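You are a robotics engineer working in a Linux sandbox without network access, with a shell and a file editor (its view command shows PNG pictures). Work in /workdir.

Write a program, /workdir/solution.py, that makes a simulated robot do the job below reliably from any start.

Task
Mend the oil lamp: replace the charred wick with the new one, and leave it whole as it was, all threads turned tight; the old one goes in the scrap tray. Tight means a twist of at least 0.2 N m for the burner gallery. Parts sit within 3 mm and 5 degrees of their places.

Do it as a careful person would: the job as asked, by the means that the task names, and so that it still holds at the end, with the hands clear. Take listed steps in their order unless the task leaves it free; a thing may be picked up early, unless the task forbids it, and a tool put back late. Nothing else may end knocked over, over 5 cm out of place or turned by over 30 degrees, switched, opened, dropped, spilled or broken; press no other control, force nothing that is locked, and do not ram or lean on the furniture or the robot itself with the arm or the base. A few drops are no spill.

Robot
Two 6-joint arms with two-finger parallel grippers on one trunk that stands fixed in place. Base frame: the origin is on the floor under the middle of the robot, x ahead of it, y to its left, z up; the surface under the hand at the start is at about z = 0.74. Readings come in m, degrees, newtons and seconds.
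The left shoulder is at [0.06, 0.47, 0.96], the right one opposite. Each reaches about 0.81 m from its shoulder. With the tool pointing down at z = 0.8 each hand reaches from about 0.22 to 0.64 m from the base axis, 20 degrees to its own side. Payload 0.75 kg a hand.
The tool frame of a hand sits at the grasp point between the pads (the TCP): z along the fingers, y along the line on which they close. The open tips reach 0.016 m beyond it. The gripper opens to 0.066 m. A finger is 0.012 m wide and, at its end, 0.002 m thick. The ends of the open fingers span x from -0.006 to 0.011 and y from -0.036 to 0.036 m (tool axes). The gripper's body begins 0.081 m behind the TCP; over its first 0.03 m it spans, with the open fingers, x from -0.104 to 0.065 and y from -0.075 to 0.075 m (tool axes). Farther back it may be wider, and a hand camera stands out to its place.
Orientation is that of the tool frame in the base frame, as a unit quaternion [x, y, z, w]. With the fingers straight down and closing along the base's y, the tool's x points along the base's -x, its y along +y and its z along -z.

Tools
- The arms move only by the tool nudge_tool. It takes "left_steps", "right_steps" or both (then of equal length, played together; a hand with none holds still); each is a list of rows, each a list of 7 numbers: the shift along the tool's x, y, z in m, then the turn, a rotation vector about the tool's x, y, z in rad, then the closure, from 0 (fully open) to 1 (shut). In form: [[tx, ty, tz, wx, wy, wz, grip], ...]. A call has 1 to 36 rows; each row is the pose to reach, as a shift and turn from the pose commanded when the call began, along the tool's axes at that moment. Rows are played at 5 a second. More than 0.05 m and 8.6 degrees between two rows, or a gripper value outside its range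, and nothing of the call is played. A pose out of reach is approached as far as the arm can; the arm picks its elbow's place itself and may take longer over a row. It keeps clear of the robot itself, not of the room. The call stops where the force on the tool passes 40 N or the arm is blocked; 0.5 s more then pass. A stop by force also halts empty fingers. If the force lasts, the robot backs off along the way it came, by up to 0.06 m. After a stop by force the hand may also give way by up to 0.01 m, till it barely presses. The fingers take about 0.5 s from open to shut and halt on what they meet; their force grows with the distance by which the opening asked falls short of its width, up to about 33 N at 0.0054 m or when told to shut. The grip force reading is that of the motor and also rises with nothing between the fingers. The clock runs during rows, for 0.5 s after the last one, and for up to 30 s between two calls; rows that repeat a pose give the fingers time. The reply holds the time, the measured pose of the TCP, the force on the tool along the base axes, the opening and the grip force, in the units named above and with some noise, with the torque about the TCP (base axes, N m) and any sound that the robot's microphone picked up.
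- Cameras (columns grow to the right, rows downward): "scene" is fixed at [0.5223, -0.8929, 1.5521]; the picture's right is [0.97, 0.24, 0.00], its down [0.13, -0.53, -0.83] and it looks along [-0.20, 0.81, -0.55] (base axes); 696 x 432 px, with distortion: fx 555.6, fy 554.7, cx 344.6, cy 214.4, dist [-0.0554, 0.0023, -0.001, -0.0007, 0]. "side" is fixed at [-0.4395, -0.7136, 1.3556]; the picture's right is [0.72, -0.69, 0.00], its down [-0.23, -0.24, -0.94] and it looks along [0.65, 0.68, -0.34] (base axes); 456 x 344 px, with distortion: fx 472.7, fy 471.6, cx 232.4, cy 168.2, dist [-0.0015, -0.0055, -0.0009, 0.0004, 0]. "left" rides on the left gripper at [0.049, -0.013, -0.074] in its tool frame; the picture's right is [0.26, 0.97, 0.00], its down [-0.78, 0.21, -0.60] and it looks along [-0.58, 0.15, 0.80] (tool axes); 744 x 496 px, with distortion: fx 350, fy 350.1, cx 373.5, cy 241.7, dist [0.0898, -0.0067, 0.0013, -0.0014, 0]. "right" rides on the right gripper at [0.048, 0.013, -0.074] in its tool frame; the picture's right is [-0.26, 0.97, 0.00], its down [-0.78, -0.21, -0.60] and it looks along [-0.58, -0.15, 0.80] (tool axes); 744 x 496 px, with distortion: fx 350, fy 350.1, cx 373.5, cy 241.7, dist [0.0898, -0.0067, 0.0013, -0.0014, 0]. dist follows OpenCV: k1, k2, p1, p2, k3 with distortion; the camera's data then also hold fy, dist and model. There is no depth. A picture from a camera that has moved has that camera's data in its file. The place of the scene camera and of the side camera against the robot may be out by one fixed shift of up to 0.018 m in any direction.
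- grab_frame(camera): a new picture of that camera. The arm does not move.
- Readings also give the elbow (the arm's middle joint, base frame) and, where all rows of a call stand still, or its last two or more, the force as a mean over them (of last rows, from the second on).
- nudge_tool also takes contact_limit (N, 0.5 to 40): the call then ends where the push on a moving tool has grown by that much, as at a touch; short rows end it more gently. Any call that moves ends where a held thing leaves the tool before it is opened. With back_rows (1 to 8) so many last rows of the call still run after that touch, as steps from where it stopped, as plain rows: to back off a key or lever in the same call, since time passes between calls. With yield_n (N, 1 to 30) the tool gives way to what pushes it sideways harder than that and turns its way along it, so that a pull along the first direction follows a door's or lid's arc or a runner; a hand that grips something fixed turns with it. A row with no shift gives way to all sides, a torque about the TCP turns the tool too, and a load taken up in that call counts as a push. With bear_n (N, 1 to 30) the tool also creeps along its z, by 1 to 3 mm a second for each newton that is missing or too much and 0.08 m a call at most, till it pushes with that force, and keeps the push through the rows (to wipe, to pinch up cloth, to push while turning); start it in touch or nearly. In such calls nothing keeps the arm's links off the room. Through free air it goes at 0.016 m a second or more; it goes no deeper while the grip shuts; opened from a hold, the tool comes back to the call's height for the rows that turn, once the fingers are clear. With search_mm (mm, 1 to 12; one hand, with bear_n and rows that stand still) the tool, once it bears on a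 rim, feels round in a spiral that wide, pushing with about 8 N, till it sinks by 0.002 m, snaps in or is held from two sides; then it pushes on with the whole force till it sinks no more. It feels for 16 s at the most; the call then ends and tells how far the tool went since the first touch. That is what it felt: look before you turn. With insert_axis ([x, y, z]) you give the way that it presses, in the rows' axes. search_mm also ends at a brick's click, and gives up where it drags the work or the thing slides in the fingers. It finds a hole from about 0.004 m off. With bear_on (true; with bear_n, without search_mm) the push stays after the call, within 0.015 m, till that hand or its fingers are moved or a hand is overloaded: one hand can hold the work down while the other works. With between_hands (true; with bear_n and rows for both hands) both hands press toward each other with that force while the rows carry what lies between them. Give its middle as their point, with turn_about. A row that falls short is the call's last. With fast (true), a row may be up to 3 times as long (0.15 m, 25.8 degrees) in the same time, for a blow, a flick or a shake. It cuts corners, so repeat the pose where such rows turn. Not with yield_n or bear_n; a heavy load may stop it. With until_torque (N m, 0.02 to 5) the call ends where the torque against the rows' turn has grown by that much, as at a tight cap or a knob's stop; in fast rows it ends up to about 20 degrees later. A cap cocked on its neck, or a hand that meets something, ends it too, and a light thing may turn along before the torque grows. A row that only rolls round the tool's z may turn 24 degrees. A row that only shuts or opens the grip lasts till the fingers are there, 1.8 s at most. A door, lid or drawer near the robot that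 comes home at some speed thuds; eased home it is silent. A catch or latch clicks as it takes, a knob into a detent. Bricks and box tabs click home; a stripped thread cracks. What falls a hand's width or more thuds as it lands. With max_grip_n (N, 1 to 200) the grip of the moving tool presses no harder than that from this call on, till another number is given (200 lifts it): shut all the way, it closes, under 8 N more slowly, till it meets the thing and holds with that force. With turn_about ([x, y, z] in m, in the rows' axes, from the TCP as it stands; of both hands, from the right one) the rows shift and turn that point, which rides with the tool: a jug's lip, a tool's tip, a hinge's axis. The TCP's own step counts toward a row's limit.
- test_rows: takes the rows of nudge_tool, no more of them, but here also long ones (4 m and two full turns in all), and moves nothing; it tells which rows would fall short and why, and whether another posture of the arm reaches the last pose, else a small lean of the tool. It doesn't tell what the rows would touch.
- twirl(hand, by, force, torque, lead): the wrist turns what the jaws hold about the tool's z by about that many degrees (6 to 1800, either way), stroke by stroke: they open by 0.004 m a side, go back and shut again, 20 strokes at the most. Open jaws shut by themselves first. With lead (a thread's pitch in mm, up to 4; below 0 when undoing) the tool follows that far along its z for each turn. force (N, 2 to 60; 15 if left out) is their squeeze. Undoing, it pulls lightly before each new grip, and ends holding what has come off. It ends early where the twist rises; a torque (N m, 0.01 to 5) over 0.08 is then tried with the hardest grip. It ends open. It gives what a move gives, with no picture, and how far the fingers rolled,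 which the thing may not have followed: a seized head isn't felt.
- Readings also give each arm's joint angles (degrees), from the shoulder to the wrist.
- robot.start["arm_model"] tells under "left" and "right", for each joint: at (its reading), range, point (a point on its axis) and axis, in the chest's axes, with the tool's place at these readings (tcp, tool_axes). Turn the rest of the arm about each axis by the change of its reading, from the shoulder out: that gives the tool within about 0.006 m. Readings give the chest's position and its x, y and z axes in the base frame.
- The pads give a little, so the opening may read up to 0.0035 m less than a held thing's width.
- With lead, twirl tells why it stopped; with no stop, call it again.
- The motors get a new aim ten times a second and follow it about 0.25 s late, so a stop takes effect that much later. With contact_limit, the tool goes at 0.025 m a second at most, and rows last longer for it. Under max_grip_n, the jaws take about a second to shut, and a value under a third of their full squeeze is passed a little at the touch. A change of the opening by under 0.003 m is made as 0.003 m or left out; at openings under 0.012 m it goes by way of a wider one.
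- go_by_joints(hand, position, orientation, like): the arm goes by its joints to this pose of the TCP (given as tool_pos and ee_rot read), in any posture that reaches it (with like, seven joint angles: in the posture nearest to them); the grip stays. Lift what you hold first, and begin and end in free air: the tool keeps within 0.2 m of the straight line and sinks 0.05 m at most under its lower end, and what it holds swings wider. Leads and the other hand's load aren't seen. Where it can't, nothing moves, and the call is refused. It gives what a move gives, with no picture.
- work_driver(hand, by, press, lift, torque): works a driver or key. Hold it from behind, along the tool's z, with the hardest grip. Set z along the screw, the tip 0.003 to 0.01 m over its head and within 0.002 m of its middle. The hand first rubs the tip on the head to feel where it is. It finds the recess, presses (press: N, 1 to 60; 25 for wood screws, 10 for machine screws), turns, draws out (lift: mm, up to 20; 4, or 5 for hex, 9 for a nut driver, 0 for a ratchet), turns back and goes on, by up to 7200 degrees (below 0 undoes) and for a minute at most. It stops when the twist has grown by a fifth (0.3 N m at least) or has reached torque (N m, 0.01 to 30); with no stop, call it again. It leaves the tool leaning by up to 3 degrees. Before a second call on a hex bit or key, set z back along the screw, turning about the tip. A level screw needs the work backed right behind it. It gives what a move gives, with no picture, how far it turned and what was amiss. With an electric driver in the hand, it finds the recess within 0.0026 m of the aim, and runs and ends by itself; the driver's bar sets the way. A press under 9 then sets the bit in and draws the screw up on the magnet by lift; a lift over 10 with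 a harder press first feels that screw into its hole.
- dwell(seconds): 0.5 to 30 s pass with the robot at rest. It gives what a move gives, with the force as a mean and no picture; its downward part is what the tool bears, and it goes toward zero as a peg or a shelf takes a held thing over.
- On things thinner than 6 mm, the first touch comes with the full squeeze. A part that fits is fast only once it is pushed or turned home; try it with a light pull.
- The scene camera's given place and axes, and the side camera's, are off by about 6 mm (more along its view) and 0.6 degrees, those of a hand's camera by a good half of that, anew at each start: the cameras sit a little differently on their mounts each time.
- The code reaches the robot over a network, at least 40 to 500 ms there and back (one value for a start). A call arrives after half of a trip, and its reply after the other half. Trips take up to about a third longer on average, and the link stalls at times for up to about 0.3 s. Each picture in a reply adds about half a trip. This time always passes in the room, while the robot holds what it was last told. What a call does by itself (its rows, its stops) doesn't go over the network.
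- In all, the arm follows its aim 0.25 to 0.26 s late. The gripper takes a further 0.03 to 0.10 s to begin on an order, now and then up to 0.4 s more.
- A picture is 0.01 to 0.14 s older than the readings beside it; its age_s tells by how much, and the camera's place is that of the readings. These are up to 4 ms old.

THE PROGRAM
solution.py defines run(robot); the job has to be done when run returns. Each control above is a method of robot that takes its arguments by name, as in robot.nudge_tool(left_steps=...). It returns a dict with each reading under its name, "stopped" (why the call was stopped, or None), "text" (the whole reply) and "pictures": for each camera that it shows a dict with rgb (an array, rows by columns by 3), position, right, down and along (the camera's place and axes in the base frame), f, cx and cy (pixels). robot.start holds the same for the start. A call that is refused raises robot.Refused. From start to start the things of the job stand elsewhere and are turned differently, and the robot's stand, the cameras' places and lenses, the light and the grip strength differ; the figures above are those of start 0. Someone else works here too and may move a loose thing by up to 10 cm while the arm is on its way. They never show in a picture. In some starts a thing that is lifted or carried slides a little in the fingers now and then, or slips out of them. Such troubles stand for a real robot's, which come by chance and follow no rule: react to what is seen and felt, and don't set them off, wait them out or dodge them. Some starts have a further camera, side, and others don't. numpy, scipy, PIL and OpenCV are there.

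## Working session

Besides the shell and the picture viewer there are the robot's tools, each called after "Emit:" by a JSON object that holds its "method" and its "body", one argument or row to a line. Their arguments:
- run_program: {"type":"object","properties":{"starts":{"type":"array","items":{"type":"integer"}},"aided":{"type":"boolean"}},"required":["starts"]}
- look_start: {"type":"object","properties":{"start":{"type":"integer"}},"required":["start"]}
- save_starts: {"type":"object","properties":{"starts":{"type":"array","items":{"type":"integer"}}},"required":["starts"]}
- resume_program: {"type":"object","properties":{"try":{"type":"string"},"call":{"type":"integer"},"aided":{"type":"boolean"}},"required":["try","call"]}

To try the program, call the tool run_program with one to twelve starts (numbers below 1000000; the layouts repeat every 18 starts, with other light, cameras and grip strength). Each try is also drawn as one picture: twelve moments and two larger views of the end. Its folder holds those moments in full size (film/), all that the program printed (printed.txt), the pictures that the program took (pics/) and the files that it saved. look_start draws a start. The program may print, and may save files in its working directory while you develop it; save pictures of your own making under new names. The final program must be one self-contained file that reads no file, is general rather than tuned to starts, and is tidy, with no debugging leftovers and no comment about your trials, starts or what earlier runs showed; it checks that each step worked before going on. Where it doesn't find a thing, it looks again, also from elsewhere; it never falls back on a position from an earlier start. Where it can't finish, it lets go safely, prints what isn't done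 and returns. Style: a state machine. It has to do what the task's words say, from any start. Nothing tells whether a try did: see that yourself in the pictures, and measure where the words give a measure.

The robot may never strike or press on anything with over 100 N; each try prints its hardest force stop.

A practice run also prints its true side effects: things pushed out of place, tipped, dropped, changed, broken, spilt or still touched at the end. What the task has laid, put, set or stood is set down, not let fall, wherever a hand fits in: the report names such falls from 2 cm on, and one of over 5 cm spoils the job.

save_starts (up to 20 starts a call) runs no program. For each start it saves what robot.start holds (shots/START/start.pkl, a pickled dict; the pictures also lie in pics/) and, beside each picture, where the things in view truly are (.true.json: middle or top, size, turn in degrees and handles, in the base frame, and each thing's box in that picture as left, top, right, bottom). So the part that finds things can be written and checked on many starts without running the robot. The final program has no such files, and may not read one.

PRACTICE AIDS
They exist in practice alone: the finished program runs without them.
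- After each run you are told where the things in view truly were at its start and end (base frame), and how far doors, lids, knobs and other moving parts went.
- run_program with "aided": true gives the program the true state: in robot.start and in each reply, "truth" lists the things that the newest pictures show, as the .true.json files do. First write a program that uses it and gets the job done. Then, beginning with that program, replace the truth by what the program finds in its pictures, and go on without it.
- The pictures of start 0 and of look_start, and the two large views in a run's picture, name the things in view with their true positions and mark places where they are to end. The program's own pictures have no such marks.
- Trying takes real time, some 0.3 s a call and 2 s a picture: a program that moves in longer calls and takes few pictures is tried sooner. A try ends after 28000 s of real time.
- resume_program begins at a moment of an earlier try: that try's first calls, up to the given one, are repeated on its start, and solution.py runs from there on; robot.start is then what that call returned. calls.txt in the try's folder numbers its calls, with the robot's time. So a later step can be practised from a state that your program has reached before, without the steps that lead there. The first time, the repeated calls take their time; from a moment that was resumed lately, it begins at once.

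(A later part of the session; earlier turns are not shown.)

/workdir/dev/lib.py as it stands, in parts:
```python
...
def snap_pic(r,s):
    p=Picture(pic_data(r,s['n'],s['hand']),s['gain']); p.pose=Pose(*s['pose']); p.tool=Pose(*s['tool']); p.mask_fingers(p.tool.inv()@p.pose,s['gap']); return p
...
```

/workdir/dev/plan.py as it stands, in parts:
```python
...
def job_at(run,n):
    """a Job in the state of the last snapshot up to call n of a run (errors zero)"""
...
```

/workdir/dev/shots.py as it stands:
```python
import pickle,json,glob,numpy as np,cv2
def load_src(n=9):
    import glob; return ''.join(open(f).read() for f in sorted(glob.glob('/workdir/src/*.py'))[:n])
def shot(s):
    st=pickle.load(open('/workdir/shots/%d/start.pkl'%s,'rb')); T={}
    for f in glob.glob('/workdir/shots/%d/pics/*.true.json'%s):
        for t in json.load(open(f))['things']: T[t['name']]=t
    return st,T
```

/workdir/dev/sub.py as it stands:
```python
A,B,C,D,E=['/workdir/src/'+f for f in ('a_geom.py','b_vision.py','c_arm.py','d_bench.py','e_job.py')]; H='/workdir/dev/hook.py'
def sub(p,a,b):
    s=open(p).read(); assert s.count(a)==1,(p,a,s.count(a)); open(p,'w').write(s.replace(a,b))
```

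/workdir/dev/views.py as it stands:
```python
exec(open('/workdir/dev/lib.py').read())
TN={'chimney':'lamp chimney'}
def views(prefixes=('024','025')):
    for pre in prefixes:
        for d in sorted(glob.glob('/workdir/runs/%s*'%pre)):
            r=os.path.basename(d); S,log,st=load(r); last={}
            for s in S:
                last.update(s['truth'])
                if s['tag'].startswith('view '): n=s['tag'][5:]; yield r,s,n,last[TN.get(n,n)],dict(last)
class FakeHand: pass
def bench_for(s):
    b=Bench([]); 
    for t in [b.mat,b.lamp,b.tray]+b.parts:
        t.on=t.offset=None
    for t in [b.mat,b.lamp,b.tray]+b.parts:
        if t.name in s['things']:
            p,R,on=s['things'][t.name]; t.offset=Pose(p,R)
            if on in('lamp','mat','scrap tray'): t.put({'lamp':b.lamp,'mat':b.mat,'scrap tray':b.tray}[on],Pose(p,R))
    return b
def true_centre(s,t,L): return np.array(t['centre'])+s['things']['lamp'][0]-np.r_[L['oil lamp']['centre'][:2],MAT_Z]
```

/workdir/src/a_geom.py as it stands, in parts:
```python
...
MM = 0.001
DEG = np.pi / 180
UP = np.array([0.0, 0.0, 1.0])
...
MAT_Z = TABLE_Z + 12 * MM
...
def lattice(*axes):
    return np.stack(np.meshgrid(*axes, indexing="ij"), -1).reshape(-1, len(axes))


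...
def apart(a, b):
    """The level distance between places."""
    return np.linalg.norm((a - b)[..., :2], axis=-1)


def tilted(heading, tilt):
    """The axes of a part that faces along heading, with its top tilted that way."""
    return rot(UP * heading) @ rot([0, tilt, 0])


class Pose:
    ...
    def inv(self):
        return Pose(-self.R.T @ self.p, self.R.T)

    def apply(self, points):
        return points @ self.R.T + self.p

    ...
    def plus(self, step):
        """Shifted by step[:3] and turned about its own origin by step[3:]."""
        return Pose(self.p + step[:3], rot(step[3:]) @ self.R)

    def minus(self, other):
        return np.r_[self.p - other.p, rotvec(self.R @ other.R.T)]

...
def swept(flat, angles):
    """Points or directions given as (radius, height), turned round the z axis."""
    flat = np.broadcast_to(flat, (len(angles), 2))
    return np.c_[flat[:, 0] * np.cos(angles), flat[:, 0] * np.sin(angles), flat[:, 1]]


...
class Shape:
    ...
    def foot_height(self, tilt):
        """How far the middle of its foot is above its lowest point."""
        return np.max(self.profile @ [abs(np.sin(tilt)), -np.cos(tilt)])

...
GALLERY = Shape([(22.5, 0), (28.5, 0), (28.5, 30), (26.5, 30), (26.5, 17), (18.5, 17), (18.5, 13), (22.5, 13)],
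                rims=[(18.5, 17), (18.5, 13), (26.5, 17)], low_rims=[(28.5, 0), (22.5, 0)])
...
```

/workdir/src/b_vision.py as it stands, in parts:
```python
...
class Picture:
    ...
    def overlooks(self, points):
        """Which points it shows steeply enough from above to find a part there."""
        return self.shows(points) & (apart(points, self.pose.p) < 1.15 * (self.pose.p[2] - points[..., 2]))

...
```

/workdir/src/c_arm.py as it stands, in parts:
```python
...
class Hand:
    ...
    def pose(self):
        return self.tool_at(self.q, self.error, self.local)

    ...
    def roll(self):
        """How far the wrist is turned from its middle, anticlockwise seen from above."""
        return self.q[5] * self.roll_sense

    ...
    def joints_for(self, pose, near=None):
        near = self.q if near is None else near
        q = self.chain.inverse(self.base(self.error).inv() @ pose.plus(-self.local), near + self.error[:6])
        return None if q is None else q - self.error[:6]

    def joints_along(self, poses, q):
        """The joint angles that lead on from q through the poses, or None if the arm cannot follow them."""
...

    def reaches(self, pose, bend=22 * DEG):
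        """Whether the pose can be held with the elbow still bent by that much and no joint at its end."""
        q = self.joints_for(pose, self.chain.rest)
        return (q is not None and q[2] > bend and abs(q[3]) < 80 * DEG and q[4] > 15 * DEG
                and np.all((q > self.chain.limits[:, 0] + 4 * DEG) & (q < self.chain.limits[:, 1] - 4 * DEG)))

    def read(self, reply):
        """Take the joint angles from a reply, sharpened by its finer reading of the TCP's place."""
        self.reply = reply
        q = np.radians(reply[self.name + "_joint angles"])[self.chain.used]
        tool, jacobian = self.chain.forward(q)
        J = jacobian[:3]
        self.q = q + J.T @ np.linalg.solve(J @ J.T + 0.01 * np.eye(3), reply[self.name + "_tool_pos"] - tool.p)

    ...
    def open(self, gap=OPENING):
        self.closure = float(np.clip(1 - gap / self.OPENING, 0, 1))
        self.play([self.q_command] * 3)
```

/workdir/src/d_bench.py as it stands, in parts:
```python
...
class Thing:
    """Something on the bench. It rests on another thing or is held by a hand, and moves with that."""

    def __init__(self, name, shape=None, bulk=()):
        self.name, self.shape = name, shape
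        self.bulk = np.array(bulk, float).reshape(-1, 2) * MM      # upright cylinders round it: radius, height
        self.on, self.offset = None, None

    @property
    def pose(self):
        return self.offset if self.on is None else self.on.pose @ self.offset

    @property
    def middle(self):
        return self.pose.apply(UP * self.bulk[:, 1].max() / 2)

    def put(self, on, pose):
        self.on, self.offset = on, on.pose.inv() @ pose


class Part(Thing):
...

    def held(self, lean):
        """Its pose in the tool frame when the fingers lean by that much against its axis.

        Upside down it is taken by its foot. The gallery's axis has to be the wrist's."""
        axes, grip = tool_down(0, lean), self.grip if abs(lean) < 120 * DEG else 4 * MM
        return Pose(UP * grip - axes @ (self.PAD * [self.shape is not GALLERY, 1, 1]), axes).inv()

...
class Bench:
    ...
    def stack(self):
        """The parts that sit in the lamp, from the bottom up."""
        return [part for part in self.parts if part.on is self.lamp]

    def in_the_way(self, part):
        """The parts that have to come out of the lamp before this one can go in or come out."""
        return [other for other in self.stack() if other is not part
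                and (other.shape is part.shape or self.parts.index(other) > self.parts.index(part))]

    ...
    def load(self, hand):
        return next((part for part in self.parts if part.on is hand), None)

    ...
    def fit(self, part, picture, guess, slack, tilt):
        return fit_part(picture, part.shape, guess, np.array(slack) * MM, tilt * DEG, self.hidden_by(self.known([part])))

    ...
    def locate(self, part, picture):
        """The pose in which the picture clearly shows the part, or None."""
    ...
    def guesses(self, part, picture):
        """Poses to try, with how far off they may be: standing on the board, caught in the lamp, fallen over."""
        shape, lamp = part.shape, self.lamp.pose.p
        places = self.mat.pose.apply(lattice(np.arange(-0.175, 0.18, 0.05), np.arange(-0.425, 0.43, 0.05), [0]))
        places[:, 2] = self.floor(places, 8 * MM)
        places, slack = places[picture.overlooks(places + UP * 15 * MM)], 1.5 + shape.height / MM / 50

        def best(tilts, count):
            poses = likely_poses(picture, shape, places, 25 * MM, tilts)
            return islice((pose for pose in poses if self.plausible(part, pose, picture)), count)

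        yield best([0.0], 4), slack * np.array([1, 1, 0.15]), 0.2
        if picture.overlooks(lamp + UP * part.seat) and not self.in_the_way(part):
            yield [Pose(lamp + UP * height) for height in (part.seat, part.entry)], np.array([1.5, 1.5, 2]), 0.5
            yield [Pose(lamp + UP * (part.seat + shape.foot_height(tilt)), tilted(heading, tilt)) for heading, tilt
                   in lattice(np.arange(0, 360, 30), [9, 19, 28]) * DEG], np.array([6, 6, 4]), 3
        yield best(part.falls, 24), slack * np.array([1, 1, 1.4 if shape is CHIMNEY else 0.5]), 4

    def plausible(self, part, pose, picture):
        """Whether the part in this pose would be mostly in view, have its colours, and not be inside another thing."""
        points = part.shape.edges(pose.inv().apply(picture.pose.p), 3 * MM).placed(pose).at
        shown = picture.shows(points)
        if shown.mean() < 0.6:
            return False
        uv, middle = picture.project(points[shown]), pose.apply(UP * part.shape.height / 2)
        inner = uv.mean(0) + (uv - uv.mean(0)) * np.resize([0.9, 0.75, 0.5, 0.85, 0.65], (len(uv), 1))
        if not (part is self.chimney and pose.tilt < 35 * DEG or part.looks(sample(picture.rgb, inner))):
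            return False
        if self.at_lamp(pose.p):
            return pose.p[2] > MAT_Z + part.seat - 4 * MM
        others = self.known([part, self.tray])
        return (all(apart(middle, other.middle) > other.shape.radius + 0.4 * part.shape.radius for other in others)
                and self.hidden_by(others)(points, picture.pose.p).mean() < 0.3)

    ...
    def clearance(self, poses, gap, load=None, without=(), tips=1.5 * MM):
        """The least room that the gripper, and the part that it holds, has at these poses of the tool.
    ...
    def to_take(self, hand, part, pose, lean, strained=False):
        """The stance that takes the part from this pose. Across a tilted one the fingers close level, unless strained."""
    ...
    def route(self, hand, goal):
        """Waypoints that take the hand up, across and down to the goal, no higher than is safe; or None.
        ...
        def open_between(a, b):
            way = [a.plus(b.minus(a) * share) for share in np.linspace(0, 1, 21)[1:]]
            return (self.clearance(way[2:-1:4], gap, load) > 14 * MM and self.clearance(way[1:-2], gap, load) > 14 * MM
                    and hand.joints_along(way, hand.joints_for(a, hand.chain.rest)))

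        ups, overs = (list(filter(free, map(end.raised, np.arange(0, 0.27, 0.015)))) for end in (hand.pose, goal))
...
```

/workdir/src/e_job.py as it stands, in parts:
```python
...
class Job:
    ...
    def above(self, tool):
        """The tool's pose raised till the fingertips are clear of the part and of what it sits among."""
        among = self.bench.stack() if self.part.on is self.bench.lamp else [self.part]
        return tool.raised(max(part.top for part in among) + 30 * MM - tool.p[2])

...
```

```bash
cd /workdir; cat > /tmp/t44.py <<'EOF'
exec(open('/workdir/dev/plan.py').read())
S,log,st=load('028_start44')
for i in range(150,190):
    r=log[i-1][2]
    if 'left_joint angles' in r: print(i,r['left_joint angles'],r['left_tool_pos'],len(log[i-1][1].get('left_steps',[])))
# how often is the wrist flipped anywhere in the recent runs
for d in sorted(glob.glob('/workdir/runs/02[678]*')):
    S,log,st=load(os.path.basename(d))
    q=np.array([l[2][h+'_joint angles'] for l in log for h in('left','right') if h+'_joint angles' in l[2]])
    print(os.path.basename(d),'min q4 %.0f max|q3| %.0f max|q5| %.0f'%(q[:,5].min(),abs(q[:,4]).max(),abs(q[:,6]).max()))
EOF
python3 /tmp/t44.py
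```

```text
150 [35.1, 0.8, 0.0, 108.1, -1.5, 67.9, 2.0] [0.3566, 0.2672, 0.963] 9
152 [34.2, 0.4, 0.0, 108.7, -1.4, 67.7, 1.7] [0.3573, 0.2731, 0.9624] 6
154 [5.0, -11.7, 0.0, 122.0, -1.8, 66.3, 39.9] [0.3501, 0.4504, 0.9626] 19
156 [-16.1, 34.4, 0.0, 102.3, 26.8, 77.5, 29.6] [0.399, 0.4766, 0.8046] 15
158 [-16.3, 34.4, 0.0, 102.2, 27.0, 77.5, 29.6] [0.3996, 0.4775, 0.8048] 3
159 [-16.2, 34.2, 0.0, 102.6, 27.0, 77.4, 29.6] [0.3983, 0.476, 0.8051] 4
160 [-16.1, 34.1, 0.0, 102.6, 27.0, 77.4, 29.7] [0.398, 0.4754, 0.8054] 4
161 [-16.1, 34.1, 0.0, 102.7, 27.0, 77.4, 29.7] [0.3978, 0.4753, 0.8056] 4
162 [-15.8, 34.5, 0.0, 102.3, 27.0, 77.3, 29.8] [0.3999, 0.4745, 0.8039] 4
163 [-15.8, 34.4, 0.0, 102.3, 26.9, 77.3, 29.8] [0.3999, 0.475, 0.8042] 4
164 [-15.9, 34.4, 0.0, 102.3, 26.8, 77.3, 29.8] [0.3994, 0.4755, 0.8043] 4
165 [-15.9, 34.3, 0.0, 102.4, 26.8, 77.3, 29.9] [0.3992, 0.4754, 0.8045] 4
166 [-15.9, 36.1, 0.0, 102.6, 26.8, 75.7, 29.2] [0.3972, 0.4751, 0.7906] 7
167 [-16.0, 38.3, 0.0, 102.3, 27.4, 73.8, 27.9] [0.3985, 0.4757, 0.7755] 7
168 [-16.0, 38.3, 0.0, 102.6, 27.5, 73.5, 27.9] [0.3975, 0.4749, 0.7746] 4
169 [-16.0, 38.5, 0.0, 102.2, 27.5, 73.7, 28.1] [0.399, 0.475, 0.7743] 4
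170 [-16.0, 38.6, 0.0, 102.1, 27.5, 73.7, 28.3] [0.3994, 0.4751, 0.7743] 6
171 [-16.0, 36.5, 0.0, 102.3, 27.1, 75.6, 29.2] [0.3989, 0.4755, 0.7892] 5
173 [-17.1, 15.5, 0.0, 138.1, 61.4, 39.0, -137.4] [0.3656, 0.4483, 0.7984] 33
175 [-17.0, 19.7, 0.0, 137.8, 65.7, 37.2, -143.0] [0.3667, 0.4483, 0.7792] 6
176 [-17.1, 20.2, 0.0, 137.6, 65.8, 37.2, -143.4] [0.3668, 0.4489, 0.7772] 4
177 [-17.1, 20.8, 0.0, 137.8, 66.7, 36.9, -144.7] [0.3656, 0.4487, 0.774] 4
178 [-17.1, 21.1, 0.0, 137.6, 66.7, 37.0, -144.7] [0.3662, 0.4489, 0.7729] 4
179 [-17.1, 21.1, 0.0, 137.6, 66.6, 37.0, -144.6] [0.3663, 0.4489, 0.7731] 2
180 [-17.1, 21.1, 0.0, 137.5, 66.6, 37.0, -144.6] [0.3665, 0.449, 0.7731] 3
181 [-17.1, 11.9, 0.0, 137.6, 57.7, 40.9, -132.4] [0.3686, 0.449, 0.817] 8
182 [-17.0, 11.7, 0.0, 137.5, 57.8, 40.7, -132.5] [0.37, 0.4493, 0.8184] 3
184 [20.6, 13.8, 0.0, 117.8, 157.5, -66.5, -40.3] [0.3661, 0.4298, 0.8583] 36
185 [19.3, 19.2, 0.0, 116.8, 159.3, -64.2, -35.3] [0.3665, 0.4301, 0.8285] 7
187 [19.3, 19.3, 0.0, 116.9, 159.3, -64.2, -35.3] [0.3661, 0.4302, 0.828] 3
188 [19.3, 19.0, 0.0, 117.7, 159.0, -63.1, -36.0] [0.3649, 0.4309, 0.8262] 4
189 [19.3, 21.0, 0.0, 118.1, 158.8, -60.9, -35.2] [0.3639, 0.4304, 0.8122] 7
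026_start12 min q4 24 max|q3| 11 max|q5| 140
026_start15 min q4 19 max|q3| 42 max|q5| 140
026_start16 min q4 19 max|q3| 31 max|q5| 141
026_start19 min q4 21 max|q3| 6 max|q5| 141
026_start20 min q4 19 max|q3| 44 max|q5| 140
026_start25 min q4 24 max|q3| 11 max|q5| 141
026_start27 min q4 32 max|q3| 10 max|q5| 140
026_start6 min q4 20 max|q3| 36 max|q5| 140
027_start33 min q4 30 max|q3| 50 max|q5| 140
027_start34 min q4 35 max|q3| 8 max|q5| 140
027_start35 min q4 32 max|q3| 29 max|q5| 141
027_start36 min q4 32 max|q3| 69 max|q5| 141
027_start37 min q4 20 max|q3| 31 max|q5| 152
027_start38 min q4 18 max|q3| 43 max|q5| 140
027_start39 min q4 30 max|q3| 6 max|q5| 140
027_start40 min q4 15 max|q3| 50 max|q5| 141
027_start41 min q4 25 max|q3| 6 max|q5| 141
027_start42 min q4 59 max|q3| 5 max|q5| 60
028_start42 min q4 15 max|q3| 32 max|q5| 140
028_start43 min q4 24 max|q3| 63 max|q5| 140
028_start44 min q4 -78 max|q3| 161 max|q5| 145
028_start45 min q4 32 max|q3| 10 max|q5| 141
028_start46 min q4 24 max|q3| 41 max|q5| 140
028_start47 min q4 35 max|q3| 9 max|q5| 141
028_start48 min q4 27 max|q3| 34 max|q5| 141
028_start49 min q4 25 max|q3| 34 max|q5| 157
028_start50 min q4 48 max|q3| 36 max|q5| 141
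028_start51 min q4 26 max|q3| 62 max|q5| 145
```

```bash
cd /workdir; cat > /tmp/g.py <<'EOF'
exec(open('/workdir/dev/lib.py').read())
for d in sorted(glob.glob('/workdir/runs/026*')):
    S,log,st=load(os.path.basename(d))
    T=[t for l in [(0,0,st)]+log for t in l[2].get('truth',[])]
    out=[]
    for name in ('burner gallery','lamp chimney','flame spreader','wick tube','oil lamp'):
        g=[t for t in T if t['name']==name]
        out.append('%s z %s->%s yaw %s->%s'%(name.split()[-1][:4],g[0]['centre'][2],g[-1]['centre'][2],g[0]['yaw'],g[-1]['yaw']))
    print(os.path.basename(d),*out,sep=' | ')
print(g[-1]); print([t for t in T if t['name']=='burner gallery'][-1])
EOF
python3 /tmp/g.py
```

```text
026_start12 | gall z 0.856->0.856 yaw -90.0->34.0 | chim z 0.926->0.926 yaw -90.0->-90.0 | spre z 0.882->0.882 yaw -90.0->-91.0 | tube z 0.862->0.862 yaw -90.0->-90.0 | lamp z 0.816->0.816 yaw -90.0->-91.0
026_start15 | gall z 0.856->0.856 yaw -90.0->-55.0 | chim z 0.926->0.926 yaw -90.0->-93.0 | spre z 0.882->0.882 yaw -90.0->-90.0 | tube z 0.862->0.862 yaw -90.0->-102.0 | lamp z 0.816->0.816 yaw -90.0->-91.0
026_start16 | gall z 0.856->0.856 yaw -90.0->-31.0 | chim z 0.926->0.926 yaw -90.0->-90.0 | spre z 0.882->0.882 yaw -90.0->-85.0 | tube z 0.862->0.862 yaw -90.0->-87.0 | lamp z 0.816->0.816 yaw -90.0->-87.0
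026_start19 | gall z 0.856->0.856 yaw -90.0->34.0 | chim z 0.926->0.926 yaw -90.0->-91.0 | spre z 0.882->0.882 yaw -90.0->-89.0 | tube z 0.862->0.862 yaw -90.0->2.0 | lamp z 0.816->0.816 yaw -90.0->-89.0
026_start20 | gall z 0.856->0.856 yaw -90.0->33.0 | chim z 0.926->0.926 yaw -90.0->-90.0 | spre z 0.882->0.882 yaw -90.0->-88.0 | tube z 0.862->0.862 yaw -90.0->-91.0 | lamp z 0.816->0.816 yaw -90.0->-90.0
026_start25 | gall z 0.856->0.856 yaw -90.0->33.0 | chim z 0.926->0.926 yaw -90.0->-91.0 | spre z 0.882->0.882 yaw -90.0->-90.0 | tube z 0.862->0.862 yaw -90.0->-90.0 | lamp z 0.816->0.816 yaw -90.0->-94.0
026_start27 | gall z 0.856->0.856 yaw -90.0->-56.0 | chim z 0.926->0.926 yaw -90.0->-93.0 | spre z 0.882->0.882 yaw -90.0->-90.0 | tube z 0.862->0.862 yaw -90.0->-86.0 | lamp z 0.816->0.816 yaw -90.0->-92.0
026_start6 | gall z 0.856->0.856 yaw -90.0->29.0 | chim z 0.926->0.926 yaw -90.0->-91.0 | spre z 0.882->0.882 yaw -90.0->-89.0 | tube z 0.862->0.862 yaw -90.0->-116.0 | lamp z 0.816->0.816 yaw -90.0->-92.0
{'name': 'oil lamp', 'centre': [0.407, 0.027, 0.816], 'size': [0.113, 0.113, 0.128], 'yaw': -92.0, 'tilt': 0, 'foot_top_z': [0.752, 0.88]}
{'name': 'burner gallery', 'centre': [0.407, 0.027, 0.856], 'size': [0.058, 0.058, 0.033], 'yaw': 29.0, 'tilt': 0, 'foot_top_z': [0.839, 0.872]}
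```

```bash
cd /workdir; cat > /tmp/e1.py <<'EOF'
exec(open('/workdir/dev/sub.py').read())
sub(C,'''    def reaches(self, pose, bend=22 * DEG):
        """Whether the pose can be held with the elbow still bent by that much and no joint at its end."""
        q = self.joints_for(pose, self.chain.rest)
        return (q is not None and q[2] > bend and abs(q[3]) < 80 * DEG and q[4] > 15 * DEG
                and np.all((q > self.chain.limits[:, 0] + 4 * DEG) & (q < self.chain.limits[:, 1] - 4 * DEG)))
''','''    def reaches(self, pose, bend=22 * DEG):
        """Whether the pose can be held with the elbow still bent by that much and no joint at its end."""
        q = self.joints_for(pose, self.chain.rest)
        return (q is not None and q[2] > bend and abs(q[3]) < 80 * DEG and q[4] > 15 * DEG
                and np.all((q > self.chain.limits[:, 0] + 4 * DEG) & (q < self.chain.limits[:, 1] - 4 * DEG)))

    def passes(self, poses):
        """Whether the arm can go through the poses without its wrist flipping over."""
        way = self.joints_along(poses[1:], self.joints_for(poses[0], self.chain.rest))
        return way is not None and all(abs(q[3]) < 90 * DEG and q[4] > 8 * DEG for q in way)
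''')
sub(D,'''            way = [a.plus(b.minus(a) * share) for share in np.linspace(0, 1, 21)[1:]]
            return (self.clearance(way[2:-1:4], gap, load) > 14 * MM and self.clearance(way[1:-2], gap, load) > 14 * MM
                    and hand.joints_along(way, hand.joints_for(a, hand.chain.rest)))
''','''            way = [a.plus(b.minus(a) * share) for share in np.linspace(0, 1, 21)]
            return all(self.clearance(some, gap, load) > 14 * MM for some in (way[3:-1:4], way[2:-2])) and hand.passes(way)
''')
EOF
python3 /tmp/e1.py; cat > /tmp/t44.py <<'EOF'
exec(open('/workdir/dev/plan.py').read())
j,b,h,rep=job_at('028_start44',183)
print(rep['left_joint angles'],h.q/DEG)
j.part=j.due=b.tube; j.goal=b.mat; j.lean=-75*DEG
g=b.to_take(h,b.tube,b.tube.pose,j.lean)
t=time.time(); w=b.route(h,j.above(g)); print(time.time()-t)
q=h.q; a=h.pose
for g in w:
    print('leg',g.p,g.heading/DEG)
    for s in np.linspace(0,1,5)[1:]:
        q2=h.joints_for(a.plus(g.minus(a)*s),q); print(q2 is not None and q2/DEG)
        if q2 is not None: q=q2
    a=g
EOF
python3 /tmp/t44.py
```

```text
[-17.0, 11.7, 0.0, 137.5, 57.8, 40.7, -132.5] [ -17.17   11.86  137.23   59.41   44.29 -134.17]
0.7379138469696045
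leg [ 0.37  0.44  0.91] -67.77469825693666
[ -17.17    7.52  136.62   55.33   46.95 -128.34]
[ -17.17    3.49  135.63   51.75   49.94 -122.95]
[ -17.17   -0.19  134.28   48.67   53.16 -118.00]
[ -17.17   -3.50  132.57   46.08   56.56 -113.49]
leg [ 0.37  0.42  0.85] -248.0193618870949
[ -6.22 -12.98 145.80  50.88  25.92 -70.40]
[ 15.11 -10.33 144.97 -37.91  21.09  71.75]
[ 23.26   2.66 131.33 -35.31  47.00 116.28]
[ 18.99  15.24 115.74 -18.60  65.45 141.15]
leg [ 0.37  0.42  0.82] -248.0193618870949
[ 18.99  16.21 116.09 -18.80  64.20 141.62]
[ 18.99  17.20 116.41 -19.01  62.96 142.09]
[ 18.99  18.22 116.69 -19.23  61.73 142.57]
[ 18.99  19.26 116.94 -19.47  60.52 143.06]
```

```bash
cd /workdir; sed -i 's/abs(q\[3\]) < 90 \* DEG and q\[4\] > 8 \* DEG/abs(q[3]) < 90 * DEG and q[4] > 10 * DEG/' src/c_arm.py; cat > /tmp/c1.py <<'EOF'
exec(open('/workdir/dev/views.py').read())
def skin(shape):
    pr=shape.profile; pts=np.vstack([np.linspace(a,b,int(np.linalg.norm(b-a)/(1.5*MM))+2) for a,b in zip(pr,np.roll(pr,-1,0))])
    ang=np.linspace(0,2*np.pi,48,endpoint=False)
    return np.vstack([swept(p,ang) for p in pts])
def depth(shape,pts):
    D=cv2.distanceTransform(shape.solid,cv2.DIST_L2,3)*shape.CELL
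    row=np.clip(pts[...,2]/shape.CELL+10.5,0,D.shape[0]-1).astype(int); col=np.minimum(np.hypot(pts[...,0],pts[...,1])/shape.CELL+.5,D.shape[1]-1).astype(int)
    return D[row,col]
for d in sorted(glob.glob('/workdir/runs/02[78]*')):
    r=os.path.basename(d); S,log,st=load(r)
    for a,s in zip(S,S[1:]):
        for name,(p,R,on) in s['things'].items():
            if on=='lamp' and (R[2,2]<np.cos(3*DEG) or apart(p,s['things']['lamp'][0])>3*MM) and not np.allclose(a['things'].get(name,(0,))[0],p,atol=2e-3):
                b=bench_for(s); part=[t for t in b.parts if t.name==name][0]; pose=Pose(p,R)
                others=[b.lamp]+[o for o in b.stack() if o is not part]
                d1=[depth(part.shape,pose.inv().apply(o.pose.apply(skin(o.shape)))) for o in others]
                d2=[depth(o.shape,o.pose.inv().apply(pose.apply(skin(part.shape)))) for o in others]
                t=s['truth'].get(TN.get(name,name)) or a['truth'].get(TN.get(name,name))
                print(r,s['n'],name,'tilt %.0f'%(pose.tilt/DEG),'foot',(p-b.lamp.pose.p)*1e3,'d1 %.1f n%d d2 %.1f'%(max(x.max() for x in d1)*1e3,sum((x>0).sum() for x in d1),max(x.max() for x in d2)*1e3),[o.name.split()[-1] for o in others[1:]],t and (t['centre'],t['tilt']))
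EOF
python3 /tmp/c1.py
```

```text
027_start35 126 burner gallery tilt 9 foot [-6.03  6.22 91.19] d1 2.9 n780 d2 4.4 ['wick', 'tube', 'spreader'] None
027_start35 161 burner gallery tilt 27 foot [-9.91 -0.36 98.94] d1 3.0 n1034 d2 4.1 ['wick', 'tube', 'spreader'] None
027_start35 170 burner gallery tilt 29 foot [  10.85    9.53  103.16] d1 2.9 n1340 d2 3.6 ['wick', 'tube', 'spreader'] None
027_start35 179 burner gallery tilt 28 foot [   3.79   10.45  102.59] d1 2.9 n827 d2 2.9 ['wick', 'tube', 'spreader'] None
027_start35 182 burner gallery tilt 21 foot [-2.44 -8.78 92.33] d1 2.9 n762 d2 7.4 ['wick', 'tube', 'spreader'] None
027_start35 184 burner gallery tilt 27 foot [-9.64  5.27 93.81] d1 2.9 n814 d2 9.1 ['wick', 'tube', 'spreader'] None
027_start35 205 burner gallery tilt 16 foot [-8.02 -7.21 87.26] d1 3.0 n817 d2 10.4 ['wick', 'tube', 'spreader'] None
027_start35 249 burner gallery tilt 20 foot [-1.82 11.90 90.14] d1 2.9 n815 d2 9.7 ['wick', 'tube', 'spreader'] None
027_start35 283 burner gallery tilt 22 foot [-3.67 10.21 93.52] d1 3.0 n808 d2 7.6 ['wick', 'tube', 'spreader'] None
027_start35 285 burner gallery tilt 23 foot [  3.40   8.25  92.09] d1 3.0 n667 d2 8.6 ['wick', 'tube', 'spreader'] None
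027_start36 306 flame spreader tilt 28 foot [-10.42  10.08 121.08] d1 6.0 n289 d2 3.2 ['wick', 'tube'] ([0.478, 0.3, 0.763], 135)
027_start36 315 flame spreader tilt 27 foot [   0.55   12.03  119.20] d1 7.5 n469 d2 5.7 ['wick', 'tube'] ([0.478, 0.3, 0.763], 135)
027_start38 127 flame spreader tilt 34 foot [  3.62  -0.03 125.59] d1 4.5 n495 d2 6.2 ['wick', 'tube'] ([0.354, 0.124, 0.892], 34)
027_start38 180 wick tube tilt 34 foot [  0.03  -6.81 114.09] d1 1.1 n215 d2 4.4 ['wick'] ([0.35, 0.119, 0.891], 38)
027_start40 44 chimney tilt 20 foot [   0.43    1.86  111.51] d1 0.0 n0 d2 9.6 ['wick', 'tube', 'spreader', 'gallery'] ([0.471, 0.108, 0.93], 20)
028_start50 111 burner gallery tilt 29 foot [-9.55 -2.24 98.47] d1 2.9 n795 d2 6.3 ['wick', 'tube', 'spreader'] ([2.27, -1.271, 0.016], 0)
028_start50 117 burner gallery tilt 21 foot [-6.66  8.70 90.64] d1 3.0 n844 d2 9.1 ['wick', 'tube', 'spreader'] ([2.27, -1.271, 0.016], 0)
028_start50 121 burner gallery tilt 29 foot [   7.83    6.45  100.24] d1 2.9 n810 d2 5.4 ['wick', 'tube', 'spreader'] ([2.27, -1.271, 0.016], 0)
028_start50 130 burner gallery tilt 28 foot [-7.57  1.94 98.36] d1 2.9 n677 d2 5.4 ['wick', 'tube', 'spreader'] ([2.27, -1.271, 0.016], 0)
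028_start50 134 burner gallery tilt 26 foot [-10.55   6.13  97.77] d1 3.0 n1240 d2 5.2 ['wick', 'tube', 'spreader'] ([2.27, -1.271, 0.016], 0)
028_start50 143 burner gallery tilt 26 foot [  0.91  10.76  93.86] d1 3.0 n1059 d2 7.4 ['wick', 'tube', 'spreader'] ([2.27, -1.271, 0.016], 0)
028_start50 147 burner gallery tilt 26 foot [  6.67   8.34  93.88] d1 3.0 n792 d2 8.8 ['wick', 'tube', 'spreader'] ([2.27, -1.271, 0.016], 0)
028_start50 149 burner gallery tilt 18 foot [-12.23 -12.88  96.41] d1 3.0 n1189 d2 8.0 ['wick', 'tube', 'spreader'] ([2.27, -1.271, 0.016], 0)
028_start50 151 burner gallery tilt 29 foot [ 4.76 -8.53 92.76] d1 2.9 n766 d2 9.9 ['wick', 'tube', 'spreader'] ([2.27, -1.271, 0.016], 0)
028_start50 169 burner gallery tilt 27 foot [  1.13  11.61  97.34] d1 2.9 n873 d2 7.3 ['wick', 'tube', 'spreader'] ([2.27, -1.271, 0.016], 0)
028_start50 171 burner gallery tilt 27 foot [-3.34 12.21 96.16] d1 3.0 n1020 d2 7.5 ['wick', 'tube', 'spreader'] ([2.27, -1.271, 0.016], 0)
028_start50 192 burner gallery tilt 29 foot [-9.21 -2.72 98.71] d1 2.9 n779 d2 5.8 ['wick', 'tube', 'spreader'] ([2.27, -1.271, 0.016], 0)
028_start50 198 burner gallery tilt 28 foot [-7.64 -9.01 92.16] d1 2.9 n758 d2 11.1 ['wick', 'tube', 'spreader'] ([2.27, -1.271, 0.016], 0)
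028_start50 200 burner gallery tilt 27 foot [-14.05  -8.37  91.46] d1 2.9 n898 d2 12.6 ['wick', 'tube', 'spreader'] ([2.27, -1.271, 0.016], 0)
028_start50 202 burner gallery tilt 29 foot [  5.06  10.64  95.88] d1 3.0 n837 d2 8.9 ['wick', 'tube', 'spreader'] ([2.27, -1.271, 0.016], 0)
028_start50 204 burner gallery tilt 31 foot [  8.92   0.93  97.07] d1 2.9 n675 d2 7.8 ['wick', 'tube', 'spreader'] ([2.27, -1.271, 0.016], 0)
028_start50 213 burner gallery tilt 9 foot [ 6.68 -5.87 92.84] d1 3.0 n1003 d2 3.5 ['wick', 'tube', 'spreader'] ([2.27, -1.271, 0.016], 0)
028_start50 219 burner gallery tilt 8 foot [-6.58 13.68 86.30] d1 2.9 n1243 d2 9.0 ['wick', 'tube', 'spreader'] ([2.27, -1.271, 0.016], 0)
028_start50 225 burner gallery tilt 29 foot [-8.42 -8.97 97.19] d1 3.0 n894 d2 8.2 ['wick', 'tube', 'spreader'] ([2.27, -1.271, 0.016], 0)
```

```bash
cd /workdir; cat > /tmp/c2.py <<'EOF'
exec(open('/workdir/dev/views.py').read())
for d in sorted(glob.glob('/workdir/runs/02[4578]*')):
    r=os.path.basename(d); S,log,st=load(r); out=[]
    for a,s in zip(S,S[1:]):
        for name,(p,R,on) in s['things'].items():
            if name=='burner gallery' and on=='lamp' and (R[2,2]<np.cos(3*DEG) or apart(p,s['things']['lamp'][0])>3*MM) and not np.allclose(a['things'].get(name,(0,))[0],p,atol=2e-3):
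                pose=Pose(p,R); c=(pose.apply(UP*15*MM)-s['things']['lamp'][0])*1e3
                out.append('t%.0f off %.0f z %.0f'%(pose.tilt/DEG,apart(c,0),c[2]))
    if out: print(r,*out,sep='; ')
    for l in open(d+'/log.txt'):
        if 'DROPPED burner' in l: print('   ',r,l.strip())
EOF
python3 /tmp/c2.py; python3 - <<'EOF'
exec(open('/workdir/dev/views.py').read())
seen=set()
for r,s,n,t,L in views():
    if n=='burner gallery' and r not in seen: seen.add(r); print(r,t['centre'],t['tilt'],L['oil lamp']['centre'])
EOF
```

```text
    027_start34 88   188 DROPPED burner gallery foot at [  0.64  -2.97 185.62]
027_start35; t9 off 7 z 106; t27 off 9 z 112; t29 off 11 z 116; t28 off 4 z 116; t21 off 6 z 106; t27 off 6 z 107; t16 off 7 z 102; t20 off 7 z 104; t22 off 6 z 107; t23 off 4 z 106
    027_start35 117   273 DROPPED burner gallery foot at [-11.52  37.09 209.43]
    027_start39 298   541 DROPPED burner gallery foot at [-26.95  87.98 144.66]
    027_start40 119   249 DROPPED burner gallery foot at [  4.45  -1.97 173.16]
    028_start47 94   198 DROPPED burner gallery foot at [  0.42   0.16 148.64]
028_start50; t29 off 6 z 112; t21 off 7 z 105; t29 off 4 z 113; t28 off 5 z 112; t26 off 10 z 111; t26 off 9 z 107; t26 off 5 z 107; t18 off 16 z 111; t29 off 5 z 106; t27 off 6 z 111; t27 off 9 z 110; t29 off 6 z 112; t28 off 5 z 105; t27 off 11 z 105; t29 off 5 z 109; t31 off 2 z 110; t9 off 11 z 108; t8 off 17 z 101; t29 off 6 z 110
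    028_start50 100   232 DROPPED burner gallery foot at [-14.18  43.99 200.91]
024_start21 [0.394, 0.283, 0.768] 0 [0.36, 0.125, 0.816]
024_start22 [0.419, 0.301, 0.768] 0 [0.46, 0.125, 0.816]
025_start29 [0.353, 0.326, 0.768] 0 [0.409, 0.125, 0.816]
025_start30 [0.279, 0.189, 0.768] 0 [0.361, 0.129, 0.816]
```

```bash
cd /workdir; cat > /tmp/e2.py <<'EOF'
exec(open('/workdir/dev/sub.py').read())
sub(D,'''    def held(self, lean):
''','''    @property
    def snag(self):
        """The least height at which it can hang aslant in the lamp. The gallery has no room for that round the tube."""
        return self.entry if self.shape is GALLERY else self.seat

    def held(self, lean):
''')
sub(D,"yield [Pose(lamp + UP * (part.seat + shape.foot_height(tilt))","yield [Pose(lamp + UP * (part.snag + shape.foot_height(tilt))")
sub(D,"return pose.p[2] > MAT_Z + part.seat - 4 * MM","return pose.p[2] > MAT_Z + (part.seat if pose.upright else part.snag) - 4 * MM")
EOF
python3 /tmp/e2.py; cat > /tmp/c3.py <<'EOF'
exec(open('/workdir/dev/views.py').read())
for r,lo in (('028_start50',101),('027_start35',118)):
    S,log,st=load(r); n=0
    for s in S:
        if s['n']<lo or not s['ok']: continue
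        b=bench_for(s); p=snap_pic(r,s)
        if not p.overlooks(b.lamp.pose.p+UP*.087): continue
        b.gallery.on=None; b.gallery.offset=Pose(b.lamp.pose.p+[0,.3,0]); b.guesses0=b.guesses
        b.guesses=lambda part,pic:list(islice(b.guesses0(part,pic),3))[1:]
        pose=b.locate(b.gallery,p); n+=1
        if pose: print(r,s['n'],(pose.p-b.lamp.pose.p)*1e3,'tilt %.0f'%(pose.tilt/DEG),'q %.2f'%b.fit(b.gallery,p,pose,(1,1,1),1)[1],flush=True)
    print(r,n,'pictures')
EOF
time python3 /tmp/c3.py
```

```text
028_start50 107 [   3.85   16.90  120.36] tilt 20 q 0.63
028_start50 109 [  0.14  -2.26 118.26] tilt 10 q 0.50
028_start50 141 [   5.66    5.71  122.18] tilt 20 q 0.72
028_start50 149 [ -4.06  -2.01 114.98] tilt 32 q 0.76
028_start50 151 [  3.43  -4.42 124.38] tilt 28 q 0.59
028_start50 167 [ 12.18  -7.62 110.16] tilt 6 q 0.67
028_start50 217 [  0.14  -2.33 117.06] tilt 14 q 0.66
028_start50 38 pictures
027_start35 159 [-10.59  14.74 115.88] tilt 27 q 0.55
027_start35 168 [ -4.98  13.28 123.56] tilt 29 q 0.82
027_start35 177 [ -9.08   9.21 124.39] tilt 29 q 0.48
027_start35 191 [ -4.58  13.14 123.44] tilt 30 q 0.88
027_start35 193 [ -8.55  14.33 117.52] tilt 21 q 0.60
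027_start35 203 [ -9.82  18.92 123.79] tilt 31 q 0.71
027_start35 220 [   1.71   16.81  122.46] tilt 32 q 0.60
027_start35 22 pictures
real	3m48.292s
user	3m31.161s
sys	0m22.493s
```

```bash
cd /workdir; cat > /tmp/e3.py <<'EOF'
exec(open('/workdir/dev/sub.py').read())
sub(D,'''    @property
    def snag(self):
        """The least height at which it can hang aslant in the lamp. The gallery has no room for that round the tube."""
        return self.entry if self.shape is GALLERY else self.seat

''','')
sub(D,"return pose.p[2] > MAT_Z + (part.seat if pose.upright else part.snag) - 4 * MM","return pose.p[2] > MAT_Z + part.seat - 4 * MM")
sub(D,'''            yield [Pose(lamp + UP * (part.snag + shape.foot_height(tilt)), tilted(heading, tilt)) for heading, tilt
                   in lattice(np.arange(0, 360, 30), [9, 19, 28]) * DEG], np.array([6, 6, 4]), 3
''','''            if part is not self.gallery:    # which fits the tube too closely to hang aslant on it
                yield [Pose(lamp + UP * (part.seat + shape.foot_height(tilt)), tilted(heading, tilt)) for heading, tilt
                       in lattice(np.arange(0, 360, 30), [9, 19, 28]) * DEG], np.array([6, 6, 4]), 3
''')
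EOF
python3 /tmp/e3.py; sed -i 's/list(islice(b.guesses0(part,pic),3))\[1:\]/list(islice(b.guesses0(part,pic),2))[1:]/' /tmp/c3.py; time python3 /tmp/c3.py
```

```text
028_start50 38 pictures
027_start35 22 pictures
real	0m19.129s
user	0m18.901s
sys	0m0.436s
```

```bash
cd /workdir; cat > /tmp/c4.py <<'EOF'
exec(open('/workdir/dev/views.py').read())
from collections import Counter
N=Counter(); k=int(sys.argv[1])
for d in sorted(glob.glob('/workdir/runs/02[4578]*'))[k::2]:
    r=os.path.basename(d); S,log,st=load(r); last={}
    for s in S:
        last.update(s['truth'])
        w=s['tag'].split(' ',1)
        if w[0] not in('search','view') or not s['ok'] or w[1]=='burner gallery': continue
        b=bench_for(s); part=[t for t in b.parts if t.name==w[1]][0]; t=last.get(TN.get(w[1],w[1]))
        if t is None or t['centre'][2]>0.83 and apart(np.array(t['centre']),np.array(last['oil lamp']['centre']))<0.04: continue
        p=snap_pic(r,s)
        part.on=None; part.offset=Pose(b.lamp.pose.p+[0,.3,0])
        if not p.overlooks(b.lamp.pose.p+UP*part.seat) or b.in_the_way(part) or N[r,part.name]>=6: continue
        N[r,part.name]+=1; N[part.name]+=1
        b.guesses0=b.guesses; b.guesses=lambda part,pic:list(islice(b.guesses0(part,pic),3))[1:]
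        pose=b.locate(part,p)
        if pose: print(r,s['n'],part.name,(pose.p-b.lamp.pose.p)*1e3,'tilt %.0f'%(pose.tilt/DEG),'q %.2f'%b.fit(part,p,pose,(1,1,1),1)[1],'true',t['centre'],flush=True)
print({k:v for k,v in N.items() if isinstance(k,str)})
EOF
export OMP_NUM_THREADS=1 OPENBLAS_NUM_THREADS=1; (timeout 560 python3 /tmp/c4.py 0 > /tmp/o0 2>&1 &  timeout 560 python3 /tmp/c4.py 1 > /tmp/o1 2>&1; wait); cat /tmp/o0 /tmp/o1
```

```text
024_start21 208 charred wick [-3.01 -0.49 90.35] tilt 9 q 0.68 true [0.368, 0.017, 0.772]
028_start46 186 charred wick [-2.45  0.49 99.26] tilt 15 q 0.58 true [0.38, 0.036, 0.769]
{'chimney': 3, 'flame spreader': 3, 'charred wick': 7, 'wick tube': 7, 'new wick': 1}
028_start43 267 charred wick [-0.31 -2.31 91.88] tilt 6 q 0.68 true [0.41, 0.059, 0.769]
{'chimney': 12, 'charred wick': 9, 'flame spreader': 11, 'new wick': 4}
```

```bash
cd /workdir; cat > /tmp/e4.py <<'EOF'
exec(open('/workdir/dev/sub.py').read())
sub(D,"return pose.p[2] > MAT_Z + part.seat - 4 * MM","return pose.p[2] > MAT_Z + (part.seat - 4 * MM if pose.upright else part.entry - 12 * MM)")
sub(D,'''                yield [Pose(lamp + UP * (part.seat + shape.foot_height(tilt)), tilted(heading, tilt)) for heading, tilt
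                       in lattice(np.arange(0, 360, 30), [9, 19, 28]) * DEG], np.array([6, 6, 4]), 3
''','''                yield [Pose(lamp + UP * (part.entry - 5 * MM), tilted(heading, tilt)) for heading, tilt
                       in lattice(np.arange(0, 360, 30), [11, 22, 33]) * DEG], np.array([6, 6, 4]), 3
''')
EOF
python3 /tmp/e4.py; cat > /tmp/c5.py <<'EOF'
exec(open('/workdir/dev/views.py').read())
for d in sorted(glob.glob('/workdir/runs/02[4578]*')):
    r=os.path.basename(d); S,log,st=load(r); last={}; n=Counter()
    for s in S:
        last.update(s['truth'])
        w=s['tag'].split(' ',1)
        if w[0] not in('search','view','grasp') or not s['ok'] or len(w)<2: continue
        t=s['truth'].get(TN.get(w[1],w[1]))
        if t is None or not(t['centre'][2]>0.83 and apart(np.array(t['centre']),np.array(last['oil lamp']['centre']))<0.04 and t['tilt']>4): continue
        b=bench_for(s); part=[x for x in b.parts if x.name==w[1]][0]
        p=snap_pic(r,s); part.on=None; part.offset=Pose(b.lamp.pose.p+[0,.3,0]); n[w[1]]+=1
        if n[w[1]]>5: continue
        b.guesses0=b.guesses; b.guesses=lambda part,pic:list(islice(b.guesses0(part,pic),3))[1:]
        pose=b.locate(part,p); tc=true_centre(s,t,last)
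        print(r,s['n'],part.name,'true',(tc-b.lamp.pose.p)*1e3,t['tilt'],pose and ('err',(pose.apply(UP*part.shape.height/2)-tc)*1e3,'tilt %.0f'%(pose.tilt/DEG),'q %.2f'%b.fit(part,p,pose,(1,1,1),1)[1]),flush=True)
EOF
export OMP_NUM_THREADS=1 OPENBLAS_NUM_THREADS=1; (timeout 560 python3 /tmp/c4.py 0 > /tmp/o0 2>&1 &  timeout 560 python3 /tmp/c4.py 1 > /tmp/o1 2>&1; wait); cat /tmp/o0 /tmp/o1; timeout 250 python3 /tmp/c5.py
```

```text
{'chimney': 3, 'flame spreader': 3, 'charred wick': 7, 'wick tube': 7, 'new wick': 1}
027_start36 222 flame spreader [ -8.25  -5.81 125.18] tilt 36 q 0.63 true [0.478, 0.3, 0.763]
{'chimney': 12, 'charred wick': 9, 'flame spreader': 11, 'new wick': 4}
027_start38 125 flame spreader true [ -6.00  -1.00 140.00] 34 ('err', array([ 0.37, -0.09,  0.21]), 'tilt 34', 'q 0.84')
027_start38 127 flame spreader true [ -6.00  -1.00 140.00] 34 ('err', array([-0.21, -0.56, -0.31]), 'tilt 32', 'q 0.90')
027_start38 178 wick tube true [-10.00  -6.00 139.00] 38 ('err', array([-0.35,  1.05,  0.74]), 'tilt 38', 'q 0.80')
027_start38 180 wick tube true [-10.00  -6.00 139.00] 38 None
027_start40 42 chimney true [ 11.00 -17.00 178.00] 20 ('err', array([ 1.23, -1.64, -0.56]), 'tilt 20', 'q 0.72')
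027_start40 44 chimney true [ 11.00 -17.00 178.00] 20 ('err', array([  68.32,  -92.24, -119.06]), 'tilt 52', 'q 0.49')
```

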